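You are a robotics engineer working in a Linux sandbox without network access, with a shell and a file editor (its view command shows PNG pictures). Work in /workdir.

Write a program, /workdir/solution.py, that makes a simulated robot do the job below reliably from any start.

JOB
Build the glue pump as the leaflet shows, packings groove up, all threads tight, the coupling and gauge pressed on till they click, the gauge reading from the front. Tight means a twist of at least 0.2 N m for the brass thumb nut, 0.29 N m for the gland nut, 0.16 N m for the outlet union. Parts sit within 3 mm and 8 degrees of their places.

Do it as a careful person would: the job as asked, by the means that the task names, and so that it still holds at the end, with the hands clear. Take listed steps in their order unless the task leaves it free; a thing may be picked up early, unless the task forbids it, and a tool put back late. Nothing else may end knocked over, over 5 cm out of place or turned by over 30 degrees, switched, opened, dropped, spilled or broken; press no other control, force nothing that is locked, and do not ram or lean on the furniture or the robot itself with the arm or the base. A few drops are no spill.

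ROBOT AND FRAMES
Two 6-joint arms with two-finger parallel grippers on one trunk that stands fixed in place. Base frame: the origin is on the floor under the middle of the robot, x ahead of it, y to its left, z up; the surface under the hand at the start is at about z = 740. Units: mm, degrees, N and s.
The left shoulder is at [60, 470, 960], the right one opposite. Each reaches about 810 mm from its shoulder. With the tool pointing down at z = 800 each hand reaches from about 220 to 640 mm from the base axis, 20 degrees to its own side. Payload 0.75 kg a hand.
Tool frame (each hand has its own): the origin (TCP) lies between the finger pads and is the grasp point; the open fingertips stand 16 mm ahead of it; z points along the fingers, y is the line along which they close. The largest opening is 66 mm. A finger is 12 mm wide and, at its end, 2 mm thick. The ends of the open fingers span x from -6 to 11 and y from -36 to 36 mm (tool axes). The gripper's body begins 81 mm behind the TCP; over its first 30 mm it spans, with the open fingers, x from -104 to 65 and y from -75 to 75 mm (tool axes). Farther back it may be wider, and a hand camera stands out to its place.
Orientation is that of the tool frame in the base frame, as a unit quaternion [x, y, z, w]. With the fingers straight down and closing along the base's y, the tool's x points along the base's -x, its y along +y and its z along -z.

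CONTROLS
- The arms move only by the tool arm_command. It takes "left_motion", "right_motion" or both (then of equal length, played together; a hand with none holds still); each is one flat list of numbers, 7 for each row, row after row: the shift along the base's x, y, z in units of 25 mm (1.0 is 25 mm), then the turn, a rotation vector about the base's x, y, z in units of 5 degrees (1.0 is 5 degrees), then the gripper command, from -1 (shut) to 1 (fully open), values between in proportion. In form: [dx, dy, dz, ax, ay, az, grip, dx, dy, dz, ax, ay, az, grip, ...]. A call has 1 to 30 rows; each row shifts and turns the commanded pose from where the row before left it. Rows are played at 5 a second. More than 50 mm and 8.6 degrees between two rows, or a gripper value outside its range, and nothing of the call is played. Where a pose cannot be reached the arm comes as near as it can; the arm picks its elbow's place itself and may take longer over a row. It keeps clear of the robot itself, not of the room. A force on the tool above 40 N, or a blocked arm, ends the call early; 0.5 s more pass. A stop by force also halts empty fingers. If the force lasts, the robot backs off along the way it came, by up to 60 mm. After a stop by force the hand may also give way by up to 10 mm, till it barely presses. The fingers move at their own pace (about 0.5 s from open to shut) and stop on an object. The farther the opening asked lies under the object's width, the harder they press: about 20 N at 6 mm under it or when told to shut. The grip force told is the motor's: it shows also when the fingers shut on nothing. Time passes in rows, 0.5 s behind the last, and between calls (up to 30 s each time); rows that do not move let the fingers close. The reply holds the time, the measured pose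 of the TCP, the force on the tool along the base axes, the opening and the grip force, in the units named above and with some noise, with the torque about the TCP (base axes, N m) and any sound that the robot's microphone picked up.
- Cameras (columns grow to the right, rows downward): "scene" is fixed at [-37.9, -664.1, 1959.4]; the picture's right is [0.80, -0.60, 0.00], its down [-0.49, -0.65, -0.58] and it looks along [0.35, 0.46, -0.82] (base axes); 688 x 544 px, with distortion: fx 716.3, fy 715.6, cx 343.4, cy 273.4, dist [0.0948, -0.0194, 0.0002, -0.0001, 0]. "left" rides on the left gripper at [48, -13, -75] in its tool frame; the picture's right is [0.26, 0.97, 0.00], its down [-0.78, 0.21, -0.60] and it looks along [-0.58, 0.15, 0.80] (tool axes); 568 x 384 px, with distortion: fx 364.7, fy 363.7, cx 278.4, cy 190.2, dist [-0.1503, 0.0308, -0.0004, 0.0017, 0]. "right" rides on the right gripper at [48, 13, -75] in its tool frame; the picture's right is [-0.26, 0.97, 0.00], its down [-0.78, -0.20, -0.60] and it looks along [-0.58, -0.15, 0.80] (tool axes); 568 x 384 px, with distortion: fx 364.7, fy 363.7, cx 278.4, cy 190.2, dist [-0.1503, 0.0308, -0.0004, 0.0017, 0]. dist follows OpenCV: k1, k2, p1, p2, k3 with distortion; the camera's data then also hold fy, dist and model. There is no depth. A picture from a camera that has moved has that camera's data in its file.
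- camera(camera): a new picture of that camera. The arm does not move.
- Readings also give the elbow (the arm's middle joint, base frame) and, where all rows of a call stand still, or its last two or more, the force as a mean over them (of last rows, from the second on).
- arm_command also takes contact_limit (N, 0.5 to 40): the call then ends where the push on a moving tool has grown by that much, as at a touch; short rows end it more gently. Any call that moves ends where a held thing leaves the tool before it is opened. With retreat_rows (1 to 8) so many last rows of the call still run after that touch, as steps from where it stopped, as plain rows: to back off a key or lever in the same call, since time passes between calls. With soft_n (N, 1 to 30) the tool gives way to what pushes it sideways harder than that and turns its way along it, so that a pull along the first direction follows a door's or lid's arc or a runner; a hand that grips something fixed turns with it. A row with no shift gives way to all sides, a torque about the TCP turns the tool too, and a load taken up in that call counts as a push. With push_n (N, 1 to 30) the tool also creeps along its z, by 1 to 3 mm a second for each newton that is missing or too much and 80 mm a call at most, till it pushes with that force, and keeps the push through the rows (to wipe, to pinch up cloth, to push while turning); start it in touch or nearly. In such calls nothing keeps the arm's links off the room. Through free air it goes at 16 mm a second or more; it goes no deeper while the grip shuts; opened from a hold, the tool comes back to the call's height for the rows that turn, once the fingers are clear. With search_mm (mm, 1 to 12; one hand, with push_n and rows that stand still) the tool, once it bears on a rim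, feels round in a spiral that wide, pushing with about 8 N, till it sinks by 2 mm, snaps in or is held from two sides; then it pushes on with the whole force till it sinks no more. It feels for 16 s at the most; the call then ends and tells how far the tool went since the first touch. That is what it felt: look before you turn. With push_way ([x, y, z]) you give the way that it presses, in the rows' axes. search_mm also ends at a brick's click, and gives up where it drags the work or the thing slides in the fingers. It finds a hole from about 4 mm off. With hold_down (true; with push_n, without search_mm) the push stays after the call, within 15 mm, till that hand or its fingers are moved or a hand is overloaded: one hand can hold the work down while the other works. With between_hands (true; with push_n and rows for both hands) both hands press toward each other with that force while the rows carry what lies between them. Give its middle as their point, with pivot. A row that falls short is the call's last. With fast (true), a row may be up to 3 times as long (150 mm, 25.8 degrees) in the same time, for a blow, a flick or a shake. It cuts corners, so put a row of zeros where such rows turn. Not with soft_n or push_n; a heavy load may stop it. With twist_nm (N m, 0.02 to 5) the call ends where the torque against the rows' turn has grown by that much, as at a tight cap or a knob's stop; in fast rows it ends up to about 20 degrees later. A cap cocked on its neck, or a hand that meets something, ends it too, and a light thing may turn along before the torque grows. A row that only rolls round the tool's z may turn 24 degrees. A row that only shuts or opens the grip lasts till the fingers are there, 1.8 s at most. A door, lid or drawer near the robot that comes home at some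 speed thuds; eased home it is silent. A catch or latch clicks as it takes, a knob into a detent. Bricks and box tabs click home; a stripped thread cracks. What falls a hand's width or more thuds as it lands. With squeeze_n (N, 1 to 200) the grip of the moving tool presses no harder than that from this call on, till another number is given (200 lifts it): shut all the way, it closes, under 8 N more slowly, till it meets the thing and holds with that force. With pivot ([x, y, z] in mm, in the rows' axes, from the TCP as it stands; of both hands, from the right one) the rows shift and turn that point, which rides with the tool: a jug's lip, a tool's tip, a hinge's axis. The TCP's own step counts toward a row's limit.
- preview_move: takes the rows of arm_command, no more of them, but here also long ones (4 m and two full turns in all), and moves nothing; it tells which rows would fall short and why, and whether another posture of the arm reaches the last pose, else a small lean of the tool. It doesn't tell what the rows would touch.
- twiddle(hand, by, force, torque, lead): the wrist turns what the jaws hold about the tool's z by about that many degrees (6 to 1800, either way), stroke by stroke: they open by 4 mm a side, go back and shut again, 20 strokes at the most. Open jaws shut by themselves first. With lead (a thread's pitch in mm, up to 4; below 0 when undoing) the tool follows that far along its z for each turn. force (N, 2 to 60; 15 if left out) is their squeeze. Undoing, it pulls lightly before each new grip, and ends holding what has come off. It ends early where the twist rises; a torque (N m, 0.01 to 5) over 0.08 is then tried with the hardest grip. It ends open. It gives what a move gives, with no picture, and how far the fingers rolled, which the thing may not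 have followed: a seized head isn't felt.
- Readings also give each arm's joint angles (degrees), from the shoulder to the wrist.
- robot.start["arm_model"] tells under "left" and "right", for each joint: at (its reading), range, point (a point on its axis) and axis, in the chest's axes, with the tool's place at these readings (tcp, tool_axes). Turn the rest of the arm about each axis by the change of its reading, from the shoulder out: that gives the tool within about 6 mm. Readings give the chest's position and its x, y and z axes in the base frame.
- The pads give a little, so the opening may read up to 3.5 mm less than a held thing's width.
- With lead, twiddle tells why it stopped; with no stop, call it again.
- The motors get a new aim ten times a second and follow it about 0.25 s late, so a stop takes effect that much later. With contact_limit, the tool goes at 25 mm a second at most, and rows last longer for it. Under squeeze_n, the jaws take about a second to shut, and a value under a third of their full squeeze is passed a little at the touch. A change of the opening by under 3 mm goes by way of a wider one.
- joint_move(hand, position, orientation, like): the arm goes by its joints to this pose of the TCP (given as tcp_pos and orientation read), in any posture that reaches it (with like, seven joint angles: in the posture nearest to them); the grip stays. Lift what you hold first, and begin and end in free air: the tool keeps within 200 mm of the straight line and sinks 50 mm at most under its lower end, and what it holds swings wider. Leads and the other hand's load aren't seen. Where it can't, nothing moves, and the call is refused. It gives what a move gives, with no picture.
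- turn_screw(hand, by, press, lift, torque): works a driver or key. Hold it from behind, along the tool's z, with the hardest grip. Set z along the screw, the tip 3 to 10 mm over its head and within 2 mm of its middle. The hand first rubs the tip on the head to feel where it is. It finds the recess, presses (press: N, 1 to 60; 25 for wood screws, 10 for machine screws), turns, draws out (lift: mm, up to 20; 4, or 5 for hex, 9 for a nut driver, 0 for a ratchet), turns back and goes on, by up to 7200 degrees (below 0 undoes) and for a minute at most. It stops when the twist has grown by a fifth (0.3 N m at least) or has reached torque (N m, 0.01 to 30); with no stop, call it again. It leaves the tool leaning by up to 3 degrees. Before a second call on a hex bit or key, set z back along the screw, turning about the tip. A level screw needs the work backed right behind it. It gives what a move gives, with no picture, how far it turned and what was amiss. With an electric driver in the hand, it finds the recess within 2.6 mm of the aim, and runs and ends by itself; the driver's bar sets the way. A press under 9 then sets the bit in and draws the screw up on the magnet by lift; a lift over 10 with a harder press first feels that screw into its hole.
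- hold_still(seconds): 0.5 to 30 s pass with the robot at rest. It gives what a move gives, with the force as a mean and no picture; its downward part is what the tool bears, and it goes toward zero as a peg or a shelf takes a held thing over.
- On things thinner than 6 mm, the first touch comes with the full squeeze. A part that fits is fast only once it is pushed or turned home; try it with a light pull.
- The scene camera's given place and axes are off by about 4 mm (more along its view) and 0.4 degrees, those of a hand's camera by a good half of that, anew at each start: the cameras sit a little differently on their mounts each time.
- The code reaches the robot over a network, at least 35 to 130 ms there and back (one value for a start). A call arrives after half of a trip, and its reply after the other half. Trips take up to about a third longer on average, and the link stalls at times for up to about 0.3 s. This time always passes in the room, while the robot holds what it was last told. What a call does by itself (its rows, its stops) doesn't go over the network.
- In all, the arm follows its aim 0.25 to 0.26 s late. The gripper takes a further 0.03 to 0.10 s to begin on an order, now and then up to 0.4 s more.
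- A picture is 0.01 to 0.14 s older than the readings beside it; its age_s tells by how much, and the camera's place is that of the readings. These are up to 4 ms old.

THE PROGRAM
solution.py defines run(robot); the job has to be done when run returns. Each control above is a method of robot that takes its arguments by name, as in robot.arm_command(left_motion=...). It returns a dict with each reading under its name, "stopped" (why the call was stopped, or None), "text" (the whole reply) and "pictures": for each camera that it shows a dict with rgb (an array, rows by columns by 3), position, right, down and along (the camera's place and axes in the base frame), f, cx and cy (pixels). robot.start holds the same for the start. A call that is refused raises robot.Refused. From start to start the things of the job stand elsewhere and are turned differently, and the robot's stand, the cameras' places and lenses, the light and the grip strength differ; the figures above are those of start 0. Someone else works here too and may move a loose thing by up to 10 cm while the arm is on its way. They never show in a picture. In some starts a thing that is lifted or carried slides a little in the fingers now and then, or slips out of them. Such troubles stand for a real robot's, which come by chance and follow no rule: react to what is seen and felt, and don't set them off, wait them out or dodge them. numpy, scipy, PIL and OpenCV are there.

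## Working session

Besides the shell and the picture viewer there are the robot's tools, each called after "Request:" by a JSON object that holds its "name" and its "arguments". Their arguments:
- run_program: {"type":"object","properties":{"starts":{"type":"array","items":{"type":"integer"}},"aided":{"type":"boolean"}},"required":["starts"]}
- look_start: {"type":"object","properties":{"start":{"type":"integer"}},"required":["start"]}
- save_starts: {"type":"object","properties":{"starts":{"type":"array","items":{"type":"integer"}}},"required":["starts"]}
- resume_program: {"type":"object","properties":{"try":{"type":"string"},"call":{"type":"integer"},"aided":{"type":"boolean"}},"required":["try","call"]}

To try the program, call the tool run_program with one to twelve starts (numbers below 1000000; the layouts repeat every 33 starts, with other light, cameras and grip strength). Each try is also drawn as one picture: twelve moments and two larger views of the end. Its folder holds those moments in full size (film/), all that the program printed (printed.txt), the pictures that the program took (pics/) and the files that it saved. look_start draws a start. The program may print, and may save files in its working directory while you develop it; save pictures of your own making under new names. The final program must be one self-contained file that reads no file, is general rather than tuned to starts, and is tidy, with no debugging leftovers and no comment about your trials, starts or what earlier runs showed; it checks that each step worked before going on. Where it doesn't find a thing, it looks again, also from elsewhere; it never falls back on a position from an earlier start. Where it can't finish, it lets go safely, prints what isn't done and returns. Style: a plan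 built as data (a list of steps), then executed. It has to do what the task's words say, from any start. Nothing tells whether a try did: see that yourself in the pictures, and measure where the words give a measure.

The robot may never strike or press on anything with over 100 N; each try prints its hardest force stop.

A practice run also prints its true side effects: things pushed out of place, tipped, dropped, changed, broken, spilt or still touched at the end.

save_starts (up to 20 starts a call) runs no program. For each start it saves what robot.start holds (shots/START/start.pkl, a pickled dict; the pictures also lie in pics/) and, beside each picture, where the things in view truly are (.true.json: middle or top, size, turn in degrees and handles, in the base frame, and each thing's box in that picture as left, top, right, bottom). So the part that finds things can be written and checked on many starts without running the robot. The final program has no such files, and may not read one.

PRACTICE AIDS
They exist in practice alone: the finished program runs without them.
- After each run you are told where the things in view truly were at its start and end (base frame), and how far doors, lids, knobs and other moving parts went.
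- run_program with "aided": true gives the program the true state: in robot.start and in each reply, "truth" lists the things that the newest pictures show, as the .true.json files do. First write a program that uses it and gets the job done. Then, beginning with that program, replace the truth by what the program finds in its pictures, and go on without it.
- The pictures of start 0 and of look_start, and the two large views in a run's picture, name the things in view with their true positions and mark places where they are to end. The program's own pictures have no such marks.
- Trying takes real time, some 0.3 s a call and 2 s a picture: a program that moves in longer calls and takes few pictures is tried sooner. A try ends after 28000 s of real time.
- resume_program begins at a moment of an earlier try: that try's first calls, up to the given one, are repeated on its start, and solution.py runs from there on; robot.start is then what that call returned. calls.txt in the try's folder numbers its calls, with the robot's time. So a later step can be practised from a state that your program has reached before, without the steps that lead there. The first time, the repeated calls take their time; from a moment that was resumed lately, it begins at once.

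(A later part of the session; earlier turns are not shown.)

```bash
cd /workdir; cat src/e_hands.py
```

```text
from d_world import *
from collections import namedtuple
from itertools import islice, product


# ------------------------------------------------------------------ looking, picking and placing

SURVEY = [(460, 140, 990, -75, 15), (425, 205, 1010, -110, -20), (275, 210, 1005, -75, -15), (270, 110, 1000, -15, -15),
          (290, 390, 1025, -20, -20), (325, 405, 955, 75, -10), (500, 400, 990, 70, -15), (385, 460, 1000, 25, -10),
          (510, 480, 1000, -45, -15), (520, 310, 1005, -15, 15)]
PARK = (310, 420, 1040, -15, 0)
TIPS = 16.0
STRIDE = 10
BEARINGS = np.arange(0, 360, STRIDE)
LEANS = (0, 8, -12, 15, 22, 29, 36, 43, 50, 57)
KNOCKED, FALLEN = 160, 180


def into_body(arm, joints):
    """How far each point of the hand lies behind, and below, the edge of the room that the robot keeps round its body."""
    position, axes, _ = arm.forward(joints)
    x, y, z = (position + hand_points(WIDEST, arm.side) @ axes.T).T
    return np.array([183 - x, np.where(abs(abs(y) - 470) < 130, 940, 840) - z])


class Grip:
    """How an upright part is held: its width there, and the fingertips' height above its underside."""

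    def __init__(self, width, height, spare=14.0, squeeze=200, x=3.5, y=0.0):
        self.width, self.height, self.open, self.squeeze = width, height, min(width + spare, WIDEST), squeeze
        self.x, self.y = x, y

    def holds(self, opening):
        return max(self.width - 4, 2) < opening < self.width + 2.5

    def tool_at(self, body, axes):
        """Where the tool stands with the lowest corner of its tips at the grip's height."""
        lean = -axes[2, 0]
        return body.base + (self.height + 4.7 * abs(lean) - 4.5 * lean ** 2) * UP - axes @ [self.x + 4.5 * lean, self.y, TIPS]


class TurningGrip(Grip):
    """How a part that has fallen over is held: across its axis, at that height on it."""

    def tool_at(self, body, axes):
        tips = body.point(0, 0, self.height) + 3 * axes[:, 2]
        tips[2] = max(tips[2], TABLE + 1.5 + 4.7 * abs(axes[2, 0]))
        return tips - axes @ [4.4, 0, TIPS]


GRIPS = {SEAT: Grip(30, 10.5), LARGE_BALL: Grip(19, 6), CAGE: Grip(37, 22), CYLINDER: Grip(44, 65),
         GASKET: Grip(4.8, 3.5, squeeze=6, x=4.4, y=25), PISTON: Grip(12, 80), CASTING: Grip(36, 26), NUT: Grip(27, 6.5),
         RING: Grip(26, 2), BLUE: Grip(26, 2), WHITE: Grip(26, 2), GLAND: Grip(46, 9), COUPLING: Grip(22, 8),
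         SMALL_BALL: Grip(14, 4), UNION: Grip(30, 18.5), GAUGE: Grip(44, 18)}
TURNING_GRIPS = {kind: TurningGrip(grip.width, kind.height / 2) for kind, grip in GRIPS.items()}
TURNING_GRIPS.update({CYLINDER: TurningGrip(47.5, 38, 18), PISTON: TurningGrip(12, 36), NUT: TurningGrip(27, 10),
                      COUPLING: TurningGrip(22, 10), UNION: TurningGrip(30, 17), GAUGE: TurningGrip(44, 21)})

# take, put: the tool's axes at both ends. where: the part as it is to be put.
Move = namedtuple("Move", "arm grip take put where")
# part: as it stood when it was taken. held: the same in the tool's frame.
Load = namedtuple("Load", "move part held")


class Hands:
    """The two arms at the table."""

    def __init__(self, robot):
        self.robot, self.heard = robot, []
        self.arms = [Arm(robot, name, self.heard) for name in ("left", "right")]
        self.world = World(self.arms)
        self.active, self.load, self.views, self.mirages = None, None, {}, []
        self.failures, self.setbacks = 0, []

    def look(self, arm):
        reply = self.robot.camera(camera=arm.name)
        arm.listen(reply)
        self.views[arm] = View(arm, reply["pictures"][arm.name])
        return self.views[arm]

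    @staticmethod
    def listed_pose(arm, x, y, z, bearing, lean):
        return np.array([x, arm.side * y, z], float), hand_axes(arm.side * bearing, lean)

    def survey(self):
        """Looks over the whole table, and once more from other places if a part is missing."""
        views, sightings = [], []
        for arm in self.arms:
            arm.regain_aim()
        self.arms[1].go(self.arms[1].swing(*self.listed_pose(self.arms[1], *PARK)))
        for shift in (0, 0, 0, 0, 0), (-15, 35, -25, 22, -3):
            for arm in self.arms:
                for pose in SURVEY:
                    try:
                        arm.go(arm.swing(*self.listed_pose(arm, *np.add(pose, shift))), rest=2)
                    except Stopped:
                        arm.regain_aim()
                    views.append(self.look(arm))
                    sightings += sightings_in(views[-1], [*LOOSE, FOOT])
                arm.go(arm.swing(*self.listed_pose(arm, *PARK)))
            if self.world.take_stock(views, sightings):
                break
        note("survey", views=len(views), found=len(self.world.parts), wall=self.world.wall)
        if not self.world.pump:
            raise Impasse("the pump foot was not found")

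    def bodies(self, but=None):
        return [body for body in self.world.parts if body is not but]

    # ---------------------------------------------------------- getting about

    def hull(self, arm, opening):
        """Points over the hand and what it holds, in the tool's frame."""
        points = hand_points(round(opening), arm.side)
        if not self.load:
            return points
        held = self.load.held
        rims = np.vstack([[x, y, z] + radius * CIRCLE for x, y, radius, top in held.kind.columns() for z in (0, top)])
        return np.vstack([points, held.base + rims @ held.axes.T])

    def park(self):
        if self.active:
            self.travel(self.active, *self.listed_pose(self.active, *PARK), WIDEST)
            self.active = None

    def travel(self, arm, position, axes, opening=None, rest=1):
        """Goes up, across and down again. A load is carried no higher than it has to be."""
        if arm is not self.active:
            self.park()
        self.active = arm
        points, pillars = self.hull(arm, max(arm.opening, opening or 0)), pillars_of(self.bodies())

        def clear_height(joints):
            hull, (behind, below) = arm.hull(joints, points), into_body(arm, joints)
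            aside, over = gaps_between(hull, pillars, 22, 1e3)
            return arm.truly(joints)[0][2] + max(TABLE + 32 - hull[:, 2].min(), 20 - over[aside < 22].min(initial=1e3),
                                                 below[behind > 2].max(initial=-1e3) + 5)

        (at, turned), height = arm.pose(), clear_height(arm.joints)
        if at[2] < height - 8:
            arm.go(arm.line(arm.within_reach(np.r_[at[:2], height], turned), turned, 25), rest=0, learn=False)
        arm.regain_aim()
        arm.grip = arm.grip if opening is None else opening
        track = self.track(arm, position, axes, points)
        poses = [arm.truly(joints)[:2] for joints in track]
        along = np.cumsum([0] + [norm((b[0] - a[0])[:2]) + norm(turn_between(a[1], b[1])) for a, b in zip(poses, poses[1:])])
        heights, levels = np.array([clear_height(joints) for joints in track]), np.array([at[2] for at, _ in poses])
        if self.load:
            levels[1:-1] = TABLE
        else:
            levels = np.maximum(levels, np.minimum(levels + np.minimum(along, along[-1] - along) / 2, TABLE + 145))
        heights = (np.maximum(heights, levels) - 1.2 * np.maximum(abs(along - along[:, None]) - 20, 0)).max(1)
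        path = [arm.solve(arm.within_reach(np.r_[at[:2], height], turned), turned, joints)
                for (at, turned), height, joints in zip(poses, heights, track)]
        arm.go(path[int(heights[0] < levels[0] + 8):] + arm.line(position, axes, 25, path[-1]), rest)

    def track(self, arm, position, axes, points):
        """Motor angles for the way across: direct, or else drawn back from the wall and the leaflet."""
        track = [arm.joints] + arm.swing(position, axes)
        room = [self.world.room(arm.hull(joints, points)) for joints in track]
        if min(room) < min(room[0], room[-1], 33) - 3:
            (at, turned), limits = arm.pose(), np.array([450, self.world.wall - 150, 2000])
            track = [arm.joints] + arm.line(np.minimum(at, limits), turned, 38)
            track += arm.swing(np.minimum(position, limits), axes, track[-1])
            track += arm.line(position, axes, 38, track[-1])
        return track

    # ---------------------------------------------------------- choosing a hold

    def misgivings(self, arm, position, axes, radius):
        """A penalty for poses like those in which the present step has failed before."""
        return sum((45 * np.exp(-(norm(turn_between(axes, turned)) / 30) ** 2) + 12 * (abs(lean_of(axes) - lean_of(turned)) < 4))
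                   * np.exp(-(norm((position - at)[:2]) / radius) ** 2) for other, at, turned in self.setbacks if other is arm)

    def awkwardness(self, arm, lean, body, grip, bodies, bearings, rise=40.0):
        """For each of the bearings, what speaks against holding the body so; 100 is too much."""
        points, costs = hand_points(round(grip.open), arm.side), np.full(len(bearings), 1000.0)
        pillars = pillars_of(bodies)
        pillars = pillars[norm(pillars[:, :2] - body.base[:2], axis=1) > 4]
        for index, bearing in enumerate(bearings):
            axes = hand_axes(bearing, lean)
            position = grip.tool_at(body, axes)
            wrist = position - WRIST * axes[:, 2] - arm.shoulder
            stretch = max(norm(wrist), norm(wrist + rise * UP))
            if stretch < REACH + 8 and norm(wrist[:2]) > 130:
                try:
                    joints = arm.solve(position, axes)
                except Trouble:
                    continue
                margin = np.minimum(joints - arm.limits[:, 0], arm.limits[:, 1] - joints)
                costs[index] = (max(stretch - 530, 0) ** 2 / 100 + (np.maximum(25 - margin, 0) ** 2).sum() / 4
                                + max(28 - joints[4], 0) ** 2 / 3 + max(into_body(arm, joints).min(0).max() + 6, 0) ** 2
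                                + abs(joints[5]) / 50 + abs(joints[3]) / 10 + self.misgivings(arm, position, axes, 70)
                                + self.world.crowding(arm.hull(joints, points), pillars))
        return costs

    def best_hold(self, body, grip, bodies):
        """The handiest way to reach a round body, as upright as may be: (cost, arm, the tool's axes)."""
        choices = []
        for lean in LEANS:
            if all(cost > lean ** 2 / 40 for cost, _, _ in choices):
                for arm in self.arms:
                    costs = self.awkwardness(arm, lean, body, grip, bodies, BEARINGS, 25) + lean ** 2 / 40 + 8 * (arm is not self.active)
                    choices.append((costs.min(), arm, hand_axes(BEARINGS[costs.argmin()], lean)))
        return min(choices, key=lambda choice: choice[0])

    @staticmethod
    def best_leg(kind, take, put):
        """The cheapest pair of bearings that leaves the part turned as wanted: (cost, to take, to put)."""
        total = take[:, None] + put + 1e4 * ((BEARINGS[:, None] - BEARINGS) % (kind.period or STRIDE) != 0)
        first, second = np.unravel_index(total.argmin(), total.shape)
        return total.min(), BEARINGS[first], BEARINGS[second]

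    def plan_move(self, part, goal, rise):
        """How to bring an upright part to goal, or first to a free spot from which that is easier."""
        kind, grip, bodies = part.kind, GRIPS[part.kind], self.bodies(part)
        take, put, choices = {}, {}, []
        for lean in LEANS:
            if choices and min(choice[0][0] for choice in choices) < min(lean ** 2 / 30, lean ** 2 / 125 + 25):
                break
            for way in ((arm, lean) for arm in self.arms):
                take[way] = self.awkwardness(*way, part, grip, bodies, part.heading() + BEARINGS) + lean ** 2 / 125
                put[way] = self.awkwardness(*way, goal, grip, bodies, goal.heading() + BEARINGS, rise)
                put[way] += lean ** 2 / 40 + max(lean - 30, 0) ** 2 / 3
                choices.append((self.best_leg(kind, take[way], put[way]), way, goal))
        leg, way, where = min(choices, key=lambda choice: choice[0])
        giver, taker = min(take, key=lambda way: take[way].min()), min(put, key=lambda way: put[way].min())
        least = leg[0] - 25
        if take[giver].min() + put[taker].min() < least:
            for spot in self.world.free_spots(part, 35, giver, taker):
                down, up = (self.awkwardness(*way, Body(kind, spot), grip, bodies, BEARINGS) for way in (giver, taker))
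                for steps in range(len(BEARINGS) if kind.period else 1):
                    first = self.best_leg(kind, take[giver], np.roll(down, -steps))
                    total = first[0] + self.best_leg(kind, np.roll(up, -steps), put[taker])[0]
                    if total < least:
                        least, leg, way, where = total, first, giver, Body(kind, spot, spin(BEARINGS[steps]))
        note("plan", kind=kind.name, arm=way[0].name, lean=way[1], cost=leg[0], relay=None if where is goal else where.base)
        if leg[0] > 500:
            raise Trouble(f"no hand can move the {kind.name} to its place")
        return Move(way[0], grip, hand_axes(part.heading() + leg[1], way[1]), hand_axes(where.heading() + leg[2], way[1]), where)

    def plan_turn(self, part):
        """How to bring a part that has fallen over nearer to standing: the hand leans one way to take it, the other to put it."""
        kind, grip, bodies, choices = part.kind, TURNING_GRIPS[part.kind], self.bodies(part), []

        def costs(arm, side, change, body, headings):
            return self.awkwardness(arm, 7 + side * change / 2, body, grip, bodies, headings + 90 - 90 * side)

        headings = BEARINGS if part.tilt() > 160 else np.array([part.heading()])
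        for arm, rest in product(self.arms, kind.rests()):
            change = np.clip(part.tilt() - rest[0], 0, 92)
            takes = {side: costs(arm, side, -change, part, headings) for side in (1, -1)}
            if not -10 < part.tilt() - rest[0] < 105 or rest[0] > 160 or min(map(min, takes.values())) > 500:
                continue
            for spot in self.world.free_spots(part, 60, (arm, 0)):
                body, onward = resting(kind, rest, 0, spot), 0
                if rest[0]:
                    onward = 30 + np.min([costs(*way, -min(rest[0], 92), body, BEARINGS) for way in product(self.arms, (1, -1))], 0)
                for side, take in takes.items():
                    put = costs(arm, side, change, body, BEARINGS) + onward
                    first, second, back = headings[take.argmin()], BEARINGS[put.argmin()], 90 - 90 * side
                    choices.append((take.min() + put.min(), Move(arm, grip, hand_axes(first + back, 7 - side * change / 2),
                                    hand_axes(second + back, 7 + side * change / 2), resting(kind, rest, second, spot))))
        cost, move = min(choices, key=lambda choice: choice[0], default=(1e4, None))
        note("turn", kind=kind.name, cost=cost, tilt=part.tilt(), to=move and (move.arm.name, round(move.where.tilt()), move.where.base, round(move.take[2, 0], 2)))
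        if cost > 800:
            raise Trouble(f"no hand can stand the {kind.name} up again")
        return move

    # ---------------------------------------------------------- looking closely

    def look_from(self, arm, poses, body, worth, onward=None):
        """Takes a picture of the body from the best of these (position, axes, merit) that has a clear way onward.

        worth rates what each would show.
        """
        opening = arm.opening if self.load else WIDEST
        view, points = self.views[arm].imagined(arm.joints, opening), self.hull(arm, opening)
        pillars, choices = pillars_of(self.bodies(body) + [body]), []
        near = [other for other in self.bodies(body) if norm((other.base - body.base)[:2]) < other.kind.radius + other.kind.height]
        for wanted, axes, merit in poses:
            position = arm.within_reach(wanted, axes, REACH - 10)
            try:
                joints = arm.solve(position, axes)
            except Trouble:
                continue
            held = [self.in_world(self.load.held, position, axes)] if self.load else []
            margin = np.minimum(joints - arm.limits[:, 0], arm.limits[:, 1] - joints).min()
            hull, shifts = arm.hull(joints, points), [0] if onward is None else np.outer([0, 0.35, 0.7], onward - position)
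            choices.append((merit * worth(view.imagined(joints, opening), near + held) - 4 * max(10 - margin, 0) ** 2
                            - self.misgivings(arm, position, axes, 20) / 2
                            - max(self.world.crowding(hull + shift, pillars) for shift in shifts) - max(20 - joints[4], 0) ** 2
                            - max(into_body(arm, joints).min(0).max() + 4, 0) ** 2, position, axes))
        if not choices:
            raise Trouble(f"the {arm.name} hand cannot look at the {body.kind.name}")
        self.travel(arm, *max(choices, key=lambda choice: choice[0])[1:], None if self.load else WIDEST, rest=2)
        return self.look(arm)

    def look_at(self, arm, body, axes):
        """Takes a close, steep picture of the body, if that can be with the tool turned like these axes."""
        spot, turns = np.r_[body.middle()[:2], body.columns()[:, 3].max()], [(axes, 1)]
        if axes[2, 0] < -0.2:
            outward = heading(spot - arm.shoulder)
            turns += [(hand_axes(bearing_of(axes)), 0.9)]
            turns += [(hand_axes(outward, lean) @ spin(roll), 0.75) for lean in (20, 42) for roll in (-150, 150)]
        poses = [(spot + turned @ [max(22, body.kind.radius) + x, y, -z], turned, merit * (1 - np.hypot(x, y) / 150))
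                 for turned, merit in turns for x in (-20, 0, 20) for y in (-20, 0, 20) for z in (50, 75, 105, 140)]

        def worth(view, others):
            sight = view.eye - spot
            return 700 * view.edges(body, others, 8)[3] * max(sight[2], 0) ** 1.5 / norm(sight) ** 2

        return self.look_from(arm, poses, body, worth)

    def vantages(self, spot):
        """Places from which to look for something near that spot, and then anywhere."""
        arm = min(self.arms, key=lambda arm: norm(spot - arm.shoulder))
        for swerve, back, height in (0, 70, 980), (-70, 110, 990), (70, 110, 990), (0, 190, 1010), (0, 0, 1000):
            axes = hand_axes(heading(spot - arm.shoulder) + swerve, -12)
            position = np.r_[np.clip(spot[:2] + back * axes[:2, 0], [260, -600], [500, self.world.wall - 140]), height]
            yield arm, arm.within_reach(position, axes, REACH - 15), axes
        for arm in sorted(self.arms, key=lambda other: other is not arm):
            for pose in SURVEY:
                yield arm, *self.listed_pose(arm, *pose)

    def find_pump(self):
        """Finds the pump anew from above, for it may have been shifted."""
        pump = self.world.pump
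        for vantage in islice(self.vantages(pump.point(*PLATE_MIDDLE)), 1, 5):
            self.travel(*vantage, WIDEST, rest=2)
            view, stood = self.look(vantage[0]), Body(pump.kind, [*pump.base[:2], TABLE], pump.axes)
            plate = view.plate_near(stood)
            seen = view.best_fit([stood] + [plate.turned(by * UP, plate.base) for by in range(-4, 5, 2)], self.bodies(pump), reach=10)
            note("refind", view, seen, moved=seen.base - pump.base, yaw=wrap(seen.heading() - pump.heading()))
            if seen.support > 0.35 and seen.evidence > 15:
                pump.base, pump.axes = seen.base, spin(seen.heading())
                return

    def search_for(self, kind, spot, unrest):
        """Finds a part that is no longer where it was, however it lies."""
        for vantage in self.vantages(spot):
            self.travel(*vantage, WIDEST, rest=2)
            view = self.look(vantage[0])
            found = [view.lying_at(kind, stray, self.bodies(), 8 + kind.height / 4, kind.rests(max(unrest, KNOCKED)))
                     for stray in self.world.strays(view)]
            found = [body for body in found if view.has_colour(body)]
            found += [view.fit(Body(kind, sighting.place()), self.bodies()) for sighting in sightings_in(view, [*LOOSE, FOOT])
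                      if sighting.kind is kind and sighting.merit > 0.2]
            note("search", view, *found, ev=[round(body.evidence) for body in found])
            taken = self.mirages + [body.middle() for body in self.bodies()]
            found = [body for body in found if (body.support > 0.45 or body.evidence > 35) and body.shown > 0.6
                     and all(norm(body.middle() - other) > 10 for other in taken) and self.world.room(body.base[None]) > 3]
            if found:
                part = max(found, key=lambda body: body.evidence * (1 + 0.3 * (body.tilt() < 25)))
                part.unrest = max(unrest, KNOCKED * (part.tilt() > 25))
                if part.tilt() < 25:
                    self.world.find_heading(part, [view])
                self.world.parts.append(part)
                return part
        doubtful, self.mirages = self.mirages, []
        raise (Trouble if doubtful else Impasse)(f"the {kind.name} was not found")

    def see_closely(self, arm, part, axes):
        """The part as a close picture shows it."""
        view, kind = self.look_at(arm, part, axes), part.kind
        raised = [Body(kind, part.base + 8 * UP)] if kind.ball and part.unrest else []
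        seen = view.best_fit(part.swivelled(60) + raised, self.bodies(part), reach=8)
        if len(kind.rests(part.unrest)) > 1:
            sight, ground = part.middle() - view.eye, self.world.ground(part.middle())
            spot = view.eye + sight * (ground - view.eye)[2] / sight[2]
            seen = view.lying_at(kind, spot, self.bodies(part), 10, kind.rests(part.unrest))
            if not 25 < seen.tilt() < 160:
                seen.axes = spin(part.heading() - seen.heading()) @ seen.axes
        if kind is GAUGE and seen.tilt() < 25:
            self.world.find_heading(seen, [view])
        note("pick", view, seen, moved=seen.base - part.base, yaw=seen.heading(), tilt=seen.tilt(), truth=lab_truth(self.robot, seen))
        return seen

    # ---------------------------------------------------------- taking and leaving

    def forget(self, part):
        """Forgets a part that is not where, or not as, it was believed to be."""
        self.world.parts.remove(part)
        self.mirages.append(part.middle())

    def fetch(self, part, goal, rise):
        """Takes the part so that it can be put at goal, first standing it up or handing it over if need be."""
        for _ in range(12):
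            try:
                move = self.plan_turn(part) if part.tilt() > 25 else self.plan_move(part, goal, rise)
            except Trouble:
                self.forget(part)
                raise
            seen = self.see_closely(move.arm, part, move.take)
            if seen.support < (0.4 if part.kind.ball else 0.28) - 0.01 * self.failures - 0.02 * min(len(self.mirages), 3):
                self.forget(part)
                part = self.search_for(part.kind, part.base, part.unrest)
                continue
            turned, tipped = wrap(seen.heading() - part.heading()), seen.tilt() - part.tilt()
            part.base, part.axes = seen.base, seen.axes
            if abs(turned) < 12 and abs(tipped) < 12:
                self.pick(part, move._replace(take=spin(turned) @ move.take))
                if move.where is goal:
                    return
                self.set_down(move.where, move.put)
        raise Trouble(f"the {part.kind.name} could not be picked up")

    def reach_round(self, arm, part, grip, axes):
        """Brings the open fingers down on both sides of the part."""
        position = grip.tool_at(part, axes)
        self.travel(arm, np.r_[position[:2], part.columns()[:, 3].max() + 11 - (axes @ [grip.x, 0, TIPS])[2]], axes, grip.open)
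        if arm.pose()[0][2] > position[2] + 50:
            arm.go(arm.line(position + 20 * UP, axes, 15))
        arm.trim(np.zeros(3), position, 0.9)
        arm.descend(np.zeros(3), position)

    @staticmethod
    def close_on(arm, part, grip):
        arm.set_grip(0, squeeze_n=grip.squeeze)
        if not grip.holds(arm.opening):
            raise Trouble(f"the fingers did not close on the {part.kind.name}")

    @staticmethod
    def open_off(arm, part, grip):
        position, axes = arm.pose()
        arm.set_grip(grip.width + 10)
        arm.lift(max(part.columns()[:, 3].max() + 12 - (position + TIPS * axes[:, 2])[2], 12), 15, learn=False)

    def pick(self, part, move):
        arm, unrest, part.unrest = move.arm, part.unrest, max(part.unrest, KNOCKED)
        self.reach_round(arm, part, move.grip, move.take)
        position, turned = arm.pose()
        self.close_on(arm, part, move.grip)
        note("grip", opening=arm.opening, force=arm.reply[arm.name + "_finger_force"], miss=position - move.grip.tool_at(part, move.take))
        part.unrest, base = unrest, (part.base - position) @ turned * [1, 0, 1] + [0, move.grip.y, 0]
        self.world.parts.remove(part)
        self.load = Load(move, part, Body(part.kind, base, turned.T @ part.axes))
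        arm.expect_new_load()
        arm.lift(32, 12)

    def turn_load(self, rise):
        """Chooses anew the side from which the held part is to be put in its place."""
        arm, grip, _, put, where = move = self.load.move
        bearings = bearing_of(put) + np.arange(0, 360, where.kind.period or STRIDE)
        costs = self.awkwardness(arm, lean_of(put), where, grip, self.bodies(), bearings, rise)
        self.load = self.load._replace(move=move._replace(put=hand_axes(bearings[costs.argmin()], lean_of(put))))

    def set_down(self, where, axes):
        arm, part, point = self.active, self.load.part, self.load.held.base
        self.travel(arm, where.base + 14 * UP - axes @ point, axes)
        arm.descend(point, where.base + 0.5 * UP)
        part.base, part.axes = where.base, where.axes
        self.world.parts.append(part)
        self.let_go()

    def put_aside(self):
        """Sets the load down on a free spot of the table, lying as it did when it was taken."""
        (arm, grip, take, _, _), part, _ = self.load
        lean, rest = lean_of(take), min(part.kind.rests(), key=lambda rest: abs(rest[0] - part.tilt()))
        choices = [(cost, bearing, spot) for spot in self.world.free_spots(part, 35, (arm, lean)) for cost, bearing in
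                   zip(self.awkwardness(arm, lean, resting(part.kind, rest, 0, spot), grip, self.bodies(), BEARINGS), BEARINGS)]
        if not choices:
            raise Trouble("there is no free spot on the table")
        _, bearing, spot = min(choices, key=lambda choice: choice[0])
        facing = part.heading() + bearing - bearing_of(take)
        self.set_down(resting(part.kind, rest, facing, spot), hand_axes(bearing, lean))

    def back_off(self):
        """Opens fingers that carry nothing, and rises a little."""
        arm = self.active
        if arm:
            self.load = None if arm.is_empty() else self.load
            if arm.grip == 0 and not self.load:
                arm.set_grip(arm.opening + 10)
            arm.lift(15, 5, learn=False)

    def withdraw(self):
        """Leaves the hands empty and clear of the work."""
        for self.failures in range(3):
            try:
                if self.failures or self.load or self.active and self.active.grip == 0:
                    self.back_off()
                if self.load:
                    self.put_aside()
                return self.park()
            except Trouble as trouble:
                print(f"While withdrawing: {trouble}")

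    def let_go(self):
        (move, _, held), self.load = self.load, None
        move.arm.expect_new_load()
        self.open_off(move.arm, self.in_world(held, *move.arm.pose()), move.grip)

    @staticmethod
    def in_world(held, position, axes):
        return Body(held.kind, position + axes @ held.base, axes @ held.axes)

    def see_held(self, view):
        """Learns from the picture how the part sits in the fingers, in which it may have slid or swung."""
        held, tips = self.load.held, view.at + (TIPS - 4) * view.hand[:, 2]
        guess, options = self.in_world(held, view.at, view.hand), dict(doubt=(2, 1.5, 1, 1, 3, 3), frame=view.hand)
        if held.kind.ball:
            return guess  # it mirrors the fingers, and shows no clear edge between them
        seen = view.best_fit(guess.swivelled(18), reach=3, **options)
        if seen.support < 0.5:
            swung = view.best_fit([guess.turned(by * view.hand[:, 1], tips) for by in (-14, -7, 0, 7, 14)], reach=6, **options)
            seen = swung if swung.support > seen.support + 0.08 else seen
        if held.kind is GAUGE:
            seen.axes = spin(wrap(np.argmax(view.needle(seen)) - NEEDLE - seen.heading())) @ seen.axes
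        base, axes = (seen.base - view.at) @ view.hand, view.hand.T @ seen.axes
        note("held", view, seen, moved=base - held.base, tilt=turn_between(held.axes, axes))
        if seen.support > 0.28:
            held.base, held.axes = base, axes
        return self.in_world(held, view.at, view.hand)
```

```bash
cd /workdir; sed -n 1,260p src/f_job.py
```

```text
from e_hands import *


# ------------------------------------------------------------------ the job

# at: the part's place in the foot's frame. entries: the heights of its underside at which it starts onto something.
# release: the height at which the fingers leave it. thread: its turns, and the twist that counts as tight.
Step = namedtuple("Step", "kind at entries release put_on fasten thread", defaults=[None, None])

PLAN = [
    Step(SEAT, (0, 0, 20), [26], 22.5, "seat"),
    Step(LARGE_BALL, (0, 0, 30.5), [36], 32, "lay"),
    Step(CAGE, (0, 0, 28), [49, 36], 28, "seat"),
    Step(CYLINDER, (0, 0, 20), [62], 20, "seat"),
    Step(GASKET, (0, 0, 82), [96], 92.5, "hook", "tamp"),
    Step(PISTON, (0, 0, 61.5), [96], 61.5, "seat"),
    Step(CASTING, (0, 0, 90), [162, 115], 90, "seat"),
    *[Step(NUT, (x, y, 107.3), [121], 114.5, "slide", "tighten", (6, 0.2)) for x, y, _ in CORNERS],
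    Step(RING, (0, 0, 107), [162], 138, "slide"),
    Step(BLUE, (0, 0, 115), [162], 138, "slide"),
    Step(WHITE, (0, 0, 123), [162], 138, "slide"),
    Step(BLUE, (0, 0, 131), [162], 138, "slide"),
    Step(GLAND, (0, 0, 123), [162], 129, "slide", "tighten", (4, 0.29)),
    Step(COUPLING, (0, 0, 151.5), [162], 155, "slide", "press"),
    Step(SMALL_BALL, (*BOSS_AT[:2], 30), [34], 32.5, "lay"),
    Step(UNION, (*BOSS_AT[:2], 20.5), [44, 34], 25, "slide", "tighten", (3, 0.16)),
    Step(GAUGE, (*NIPPLE_AT[:2], 26), [38], 30, "slide", "press"),
]
SUNKEN = RING, BLUE, WHITE
ATTEMPTS = 9
FOOT_SHIFT = 44

# The bearings of the hand at the start and the end of a stroke round a part.
Stroke = namedtuple("Stroke", "arm lean first last")


class Job(Hands):
    """Builds the pump, step by step."""

    # placed: the present step's part, once it is on the pump. lost_at: where it got away. turned: how far it is screwed on.
    placed, lost_at, turned = None, None, 0.0

    def place_of(self, step, height):
        return Body(step.kind, self.world.pump.point(*step.at[:2], height), self.world.pump.axes)

    def level(self, point):
        """How far a point lies above the underside of the pump's foot, as that was last seen."""
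        return point[2] - self.world.pump.base[2]

    def height(self):
        """The level of the held part's underside."""
        return self.level(self.active.rates(self.load.held.base)[0])

    def see_pump(self, view, others, near):
        """Learns from the picture where the pump stands, going most by what is near a point; tells how well it was seen."""
        pump = self.world.pump
        whole = view.fit(Body(pump.kind, [*pump.base[:2], TABLE], pump.axes), others, 7, (3, 3, 1.5, 0.01, 0.01, 0.8))
        seen = view.fit(whole, others, 0, (1, 1, 0.3, 0.01, 0.01, 0.3), near=near)
        note("pump", view, seen, *others, whole=whole.support, local=seen.base - whole.base, moved=seen.base - pump.base, yaw=wrap(seen.heading() - pump.heading()))
        if max(whole.support, seen.support) > 0.28 - 0.01 * self.failures:
            pump.base, pump.axes = seen.base, spin(seen.heading())
            return True
        return False

    def carry_out(self, step):
        pump, self.mirages, self.setbacks = self.world.pump, [], []
        for self.failures in range(ATTEMPTS):
            try:
                if self.failures:
                    self.recover(step)
                if not self.placed:
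                    self.put_on(step)
                if step.fasten:
                    getattr(self, step.fasten)(step)
                self.inspect(step)
                break
            except Trouble as trouble:
                self.note_setback(step.kind, trouble)
        else:
            raise Impasse(f"{ATTEMPTS} attempts at the {step.kind.name} failed")
        self.world.parts.remove(self.placed)
        pump.kind, self.placed = pump_of([*pump.kind.pieces, (step.kind, step.at)]), None

    def note_setback(self, kind, trouble):
        print(f"{kind.name}: {trouble}")
        note("TROUBLE", why=trouble)
        if self.active:
            self.setbacks.append((self.active, *self.active.pose()))

    def recover(self, step):
        """Frees the hand. A part that is rightly held for its place stays in it, but is gripped anew every other time."""
        place = self.place_of(step, step.release).base
        if self.load and self.active.is_empty():
            at = self.active.rates(self.load.held.base)[0]
            if norm((at - place)[:2]) < 8 and self.height() < step.entries[0] + 10 * (step.kind not in SUNKEN):
                self.leave_on_pump(step)
            else:
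                self.lost_at = at
        self.back_off()
        if self.load:
            move = self.load.move
            if self.failures % 2 and norm(move.where.base - place) < 15 and move.grip.holds(self.active.opening):
                return self.turn_load(step.entries[0] + 30 - step.release)
            self.put_aside()
        if self.lost_at is None or self.failures > 1:
            self.find_pump()
            if self.placed:
                self.placed.base[:2] = self.place_of(step, 0).base[:2]

    # ---------------------------------------------------------- getting the foot within reach

    def overreach(self, shift):
        """How far beyond easy reach the farthest place on the pump would lie, were that shifted so."""
        return max(min(norm((self.place_of(step, 0).base + shift - arm.shoulder)[:2]) for arm in self.arms)
                   - 590 - min(norm(step.at[:2]) * 0.6, 45) for step in PLAN)

    def draw_nearer(self):
        """Draws the foot a little toward the arms, by a stud, if they would have to work on it at full stretch."""
        world, pump = self.world, self.world.pump
        own, others = pump.columns(), pillars_of(self.bodies(pump))

        def drawbacks(shift):
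            gap = min((world.from_plate(others[:, :3] - shift) - others[:, 2]).min(),
                      (world.distances(world.from_clutter, own[:, :3] + shift) - own[:, 2]).min() + 12)
            return max(self.overreach(shift), 0) + norm(shift) / 10 + max(20 - gap, 0) ** 2 / 4 + 1e3 * (gap < 8)

        if self.overreach(0) < 30:
            return
        shifts = [spin(bearing)[:, 0] * length for bearing in BEARINGS for length in range(0, FOOT_SHIFT + 1, 4)]
        goal = pump.point(*PLATE_MIDDLE) + min(shifts, key=drawbacks)
        for self.failures in range(4):
            try:
                if self.failures:
                    self.back_off()
                    self.find_pump()
                shift = goal - pump.point(*PLATE_MIDDLE)
                note("draw", shift=shift, over=self.overreach(0), to=self.overreach(shift), yaw=pump.heading())
                if norm(shift) < 5 or self.failures == 3:
                    return
                self.drag(shift)
            except Trouble as trouble:
                self.note_setback(FOOT, trouble)

    def drag(self, shift):
        """Pulls at the stud that is handiest and turns the foot least."""
        pump, grip, choices = self.world.pump, Grip(13, 42, 20, x=2), []
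        for at in CORNERS:
            stud = Body(STUD, pump.point(*at))
            cost, arm, axes = self.best_hold(stud, grip, self.bodies())
            choices.append((cost + cross(stud.base - pump.point(*PLATE_MIDDLE), shift)[2] ** 2 / 5e4, arm, axes, at))
        cost, arm, axes, at = min(choices, key=lambda choice: choice[0])
        stud = Body(STUD, pump.point(*at))
        self.see_pump(self.look_at(arm, stud, axes), [], (stud.mark(), 110))
        stud.base[:2] = pump.point(*at)[:2]
        self.reach_round(arm, stud, grip, axes)
        self.close_on(arm, stud, grip)
        position, axes = arm.pose()
        arm.go(arm.line(position + shift, axes, 5), learn=False)
        lag = (position + shift - arm.pose()[0]) * [1, 1, 0]
        arm.go(arm.line(position + shift + lag * min(1, 12 / norm(lag)), axes, 4), learn=False)
        note("dragged", cost=cost, lag=lag, arm=arm.name, lean=lean_of(axes), at=at, went=arm.pose()[0] - position, F=arm.reply[arm.name + "_contact_force"], op=arm.opening)
        arm.relax()
        pump.base[:2] += (arm.pose()[0] - position)[:2]
        self.open_off(arm, stud, grip)

    # ---------------------------------------------------------- putting a part on

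    def put_on(self, step):
        if not self.load:
            goal = self.place_of(step, step.release)
            parts, lost = [part for part in self.world.parts if part.kind is step.kind], self.lost_at is not None
            if lost or not parts:
                parts, self.lost_at = [self.search_for(step.kind, self.lost_at if lost else goal.base, FALLEN * lost)], None
            self.fetch(min(parts, key=lambda part: norm(part.base - goal.base)), goal, step.entries[0] + 30 - step.release)
        self.heard.clear()
        getattr(self, step.put_on)(step, self.aim(step))
        self.leave_on_pump(step)
        self.let_go()

    def leave_on_pump(self, step):
        self.placed, self.turned = self.place_of(step, step.release if step.fasten else step.at[2]), 0.0
        self.world.parts.append(self.placed)

    def aim(self, step):
        """Shows the held part and its place to the camera together; tells the axes that hold it upright."""
        pump, axes, held = self.world.pump, self.load.move.put, self.load.held
        entry, level = self.place_of(step, step.entries[0]).base, spin(bearing_of(axes))
        near, position = (entry, max(32, step.kind.radius + 16)), entry - axes @ held.base
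        poses = [(position + level @ [x, y, z], axes, 1 - norm([x, y, z - 26]) / 200)
                 for x in (-50, -32, -16, -4, 8, 22) for y in range(-40, 41, 10) for z in (15, 26, 50)]

        def worth(view, others):
            points = view.edges(pump, others, 8, near)[0]
            return 8 * np.sqrt(np.exp(-2 * (norm(points - entry, axis=1) / near[1]) ** 2).sum())

        view = self.look_from(self.active, poses, pump, worth, position + 12 * UP)
        if not self.see_pump(view, [self.see_held(view)], near):
            raise Trouble("its place is not to be seen")
        axes = turn(np.degrees(cross(axes @ held.axes[:, 2], UP))) @ axes
        return spin(wrap(pump.heading() - heading(axes @ held.axes[:, 0]), step.kind.period)) @ axes if step.kind.period else axes

    def lay(self, step, axes):
        """Lowers a ball into its hollow."""
        arm, point, end = self.active, self.load.held.base, self.place_of(step, step.release).base
        arm.go(arm.line(end + 12 * UP - axes @ point, axes, 15))
        arm.trim(point, end, 0.6)
        arm.descend(point, end)
        note("laid", **lab_where(self, end))
        if self.height() > step.release + 5:
            raise Trouble("it did not come down into its hollow")
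        arm.relax()

    def sink_onto(self, entry, axes, hover=4):
        """Lines the held part up just over entry, and lets it sink a little past that."""
        arm, point, level = self.active, self.load.held.base, self.level(entry)
        if self.height() > level + 14 or norm((arm.rates(point)[0] - entry)[:2]) > 5:
            arm.go(arm.line(entry + (hover + 7) * UP - axes @ point, axes, 15))
        if self.height() > level + 1:
            arm.descend(point, arm.above(point, entry, hover))
            arm.trim(point, entry, 0.4, arc=True)
        note("hover", **lab_where(self, entry))
        arm.sink(max(self.height() - level + 6, 1), point)
        note("sunk", **lab_where(self, entry))

    def jiggle(self, goal, level, widths):
        """Presses the held part lightly down and lets it circle round goal, till it has sunk to that level."""
        arm, point, kind = self.active, self.load.held.base, self.load.held.kind
        for width in widths:
            if self.height() > level:
                arm.push(point, goal, 2 if kind in SUNKEN else 3)
                arm.wiggle(point, goal, width, 2.8 * width * (kind is CASTING))
                note("wiggled", **lab_where(self, goal))
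        return self.height() <= level

    def slide(self, step, axes):
        """Slides the held part on, down to where the fingers leave it."""
        arm, point, end = self.active, self.load.held.base, self.place_of(step, step.release).base
        for level in step.entries:
            entry = self.place_of(step, level).base
            self.sink_onto(entry, axes)
            depth, widths = (6.5, (1.1, 1.4, 1.7, 2)) if step.kind is CASTING else (3.5, (1.1, 1.6, 1.6))
            if not self.jiggle(entry, max(level - depth, step.at[2] + 3.2), widths):
                raise Trouble("it did not go on")
        if self.height() > step.release + 2:
            arm.go(arm.line(end - axes @ point, axes, 5), learn=False)
            note("down", **lab_where(self, end))
        if step.fasten and self.height() > step.release + 3:
            self.settle(end)
        if step.put_on == "slide" and self.height() > step.release + (12 if step.kind in SUNKEN else 5 + self.failures):
            raise Trouble("it stuck on its way down")

    def settle(self, end):
        """Pushes the held part lightly down, and jiggles it if it is still high; tells how high it then was."""
        self.active.push(self.load.held.base, end, 4)
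        note("push", **lab_where(self, end))
        self.jiggle(end, self.level(end) + 2, [1.1])
        height = self.height()
        self.active.relax()
        return height
```

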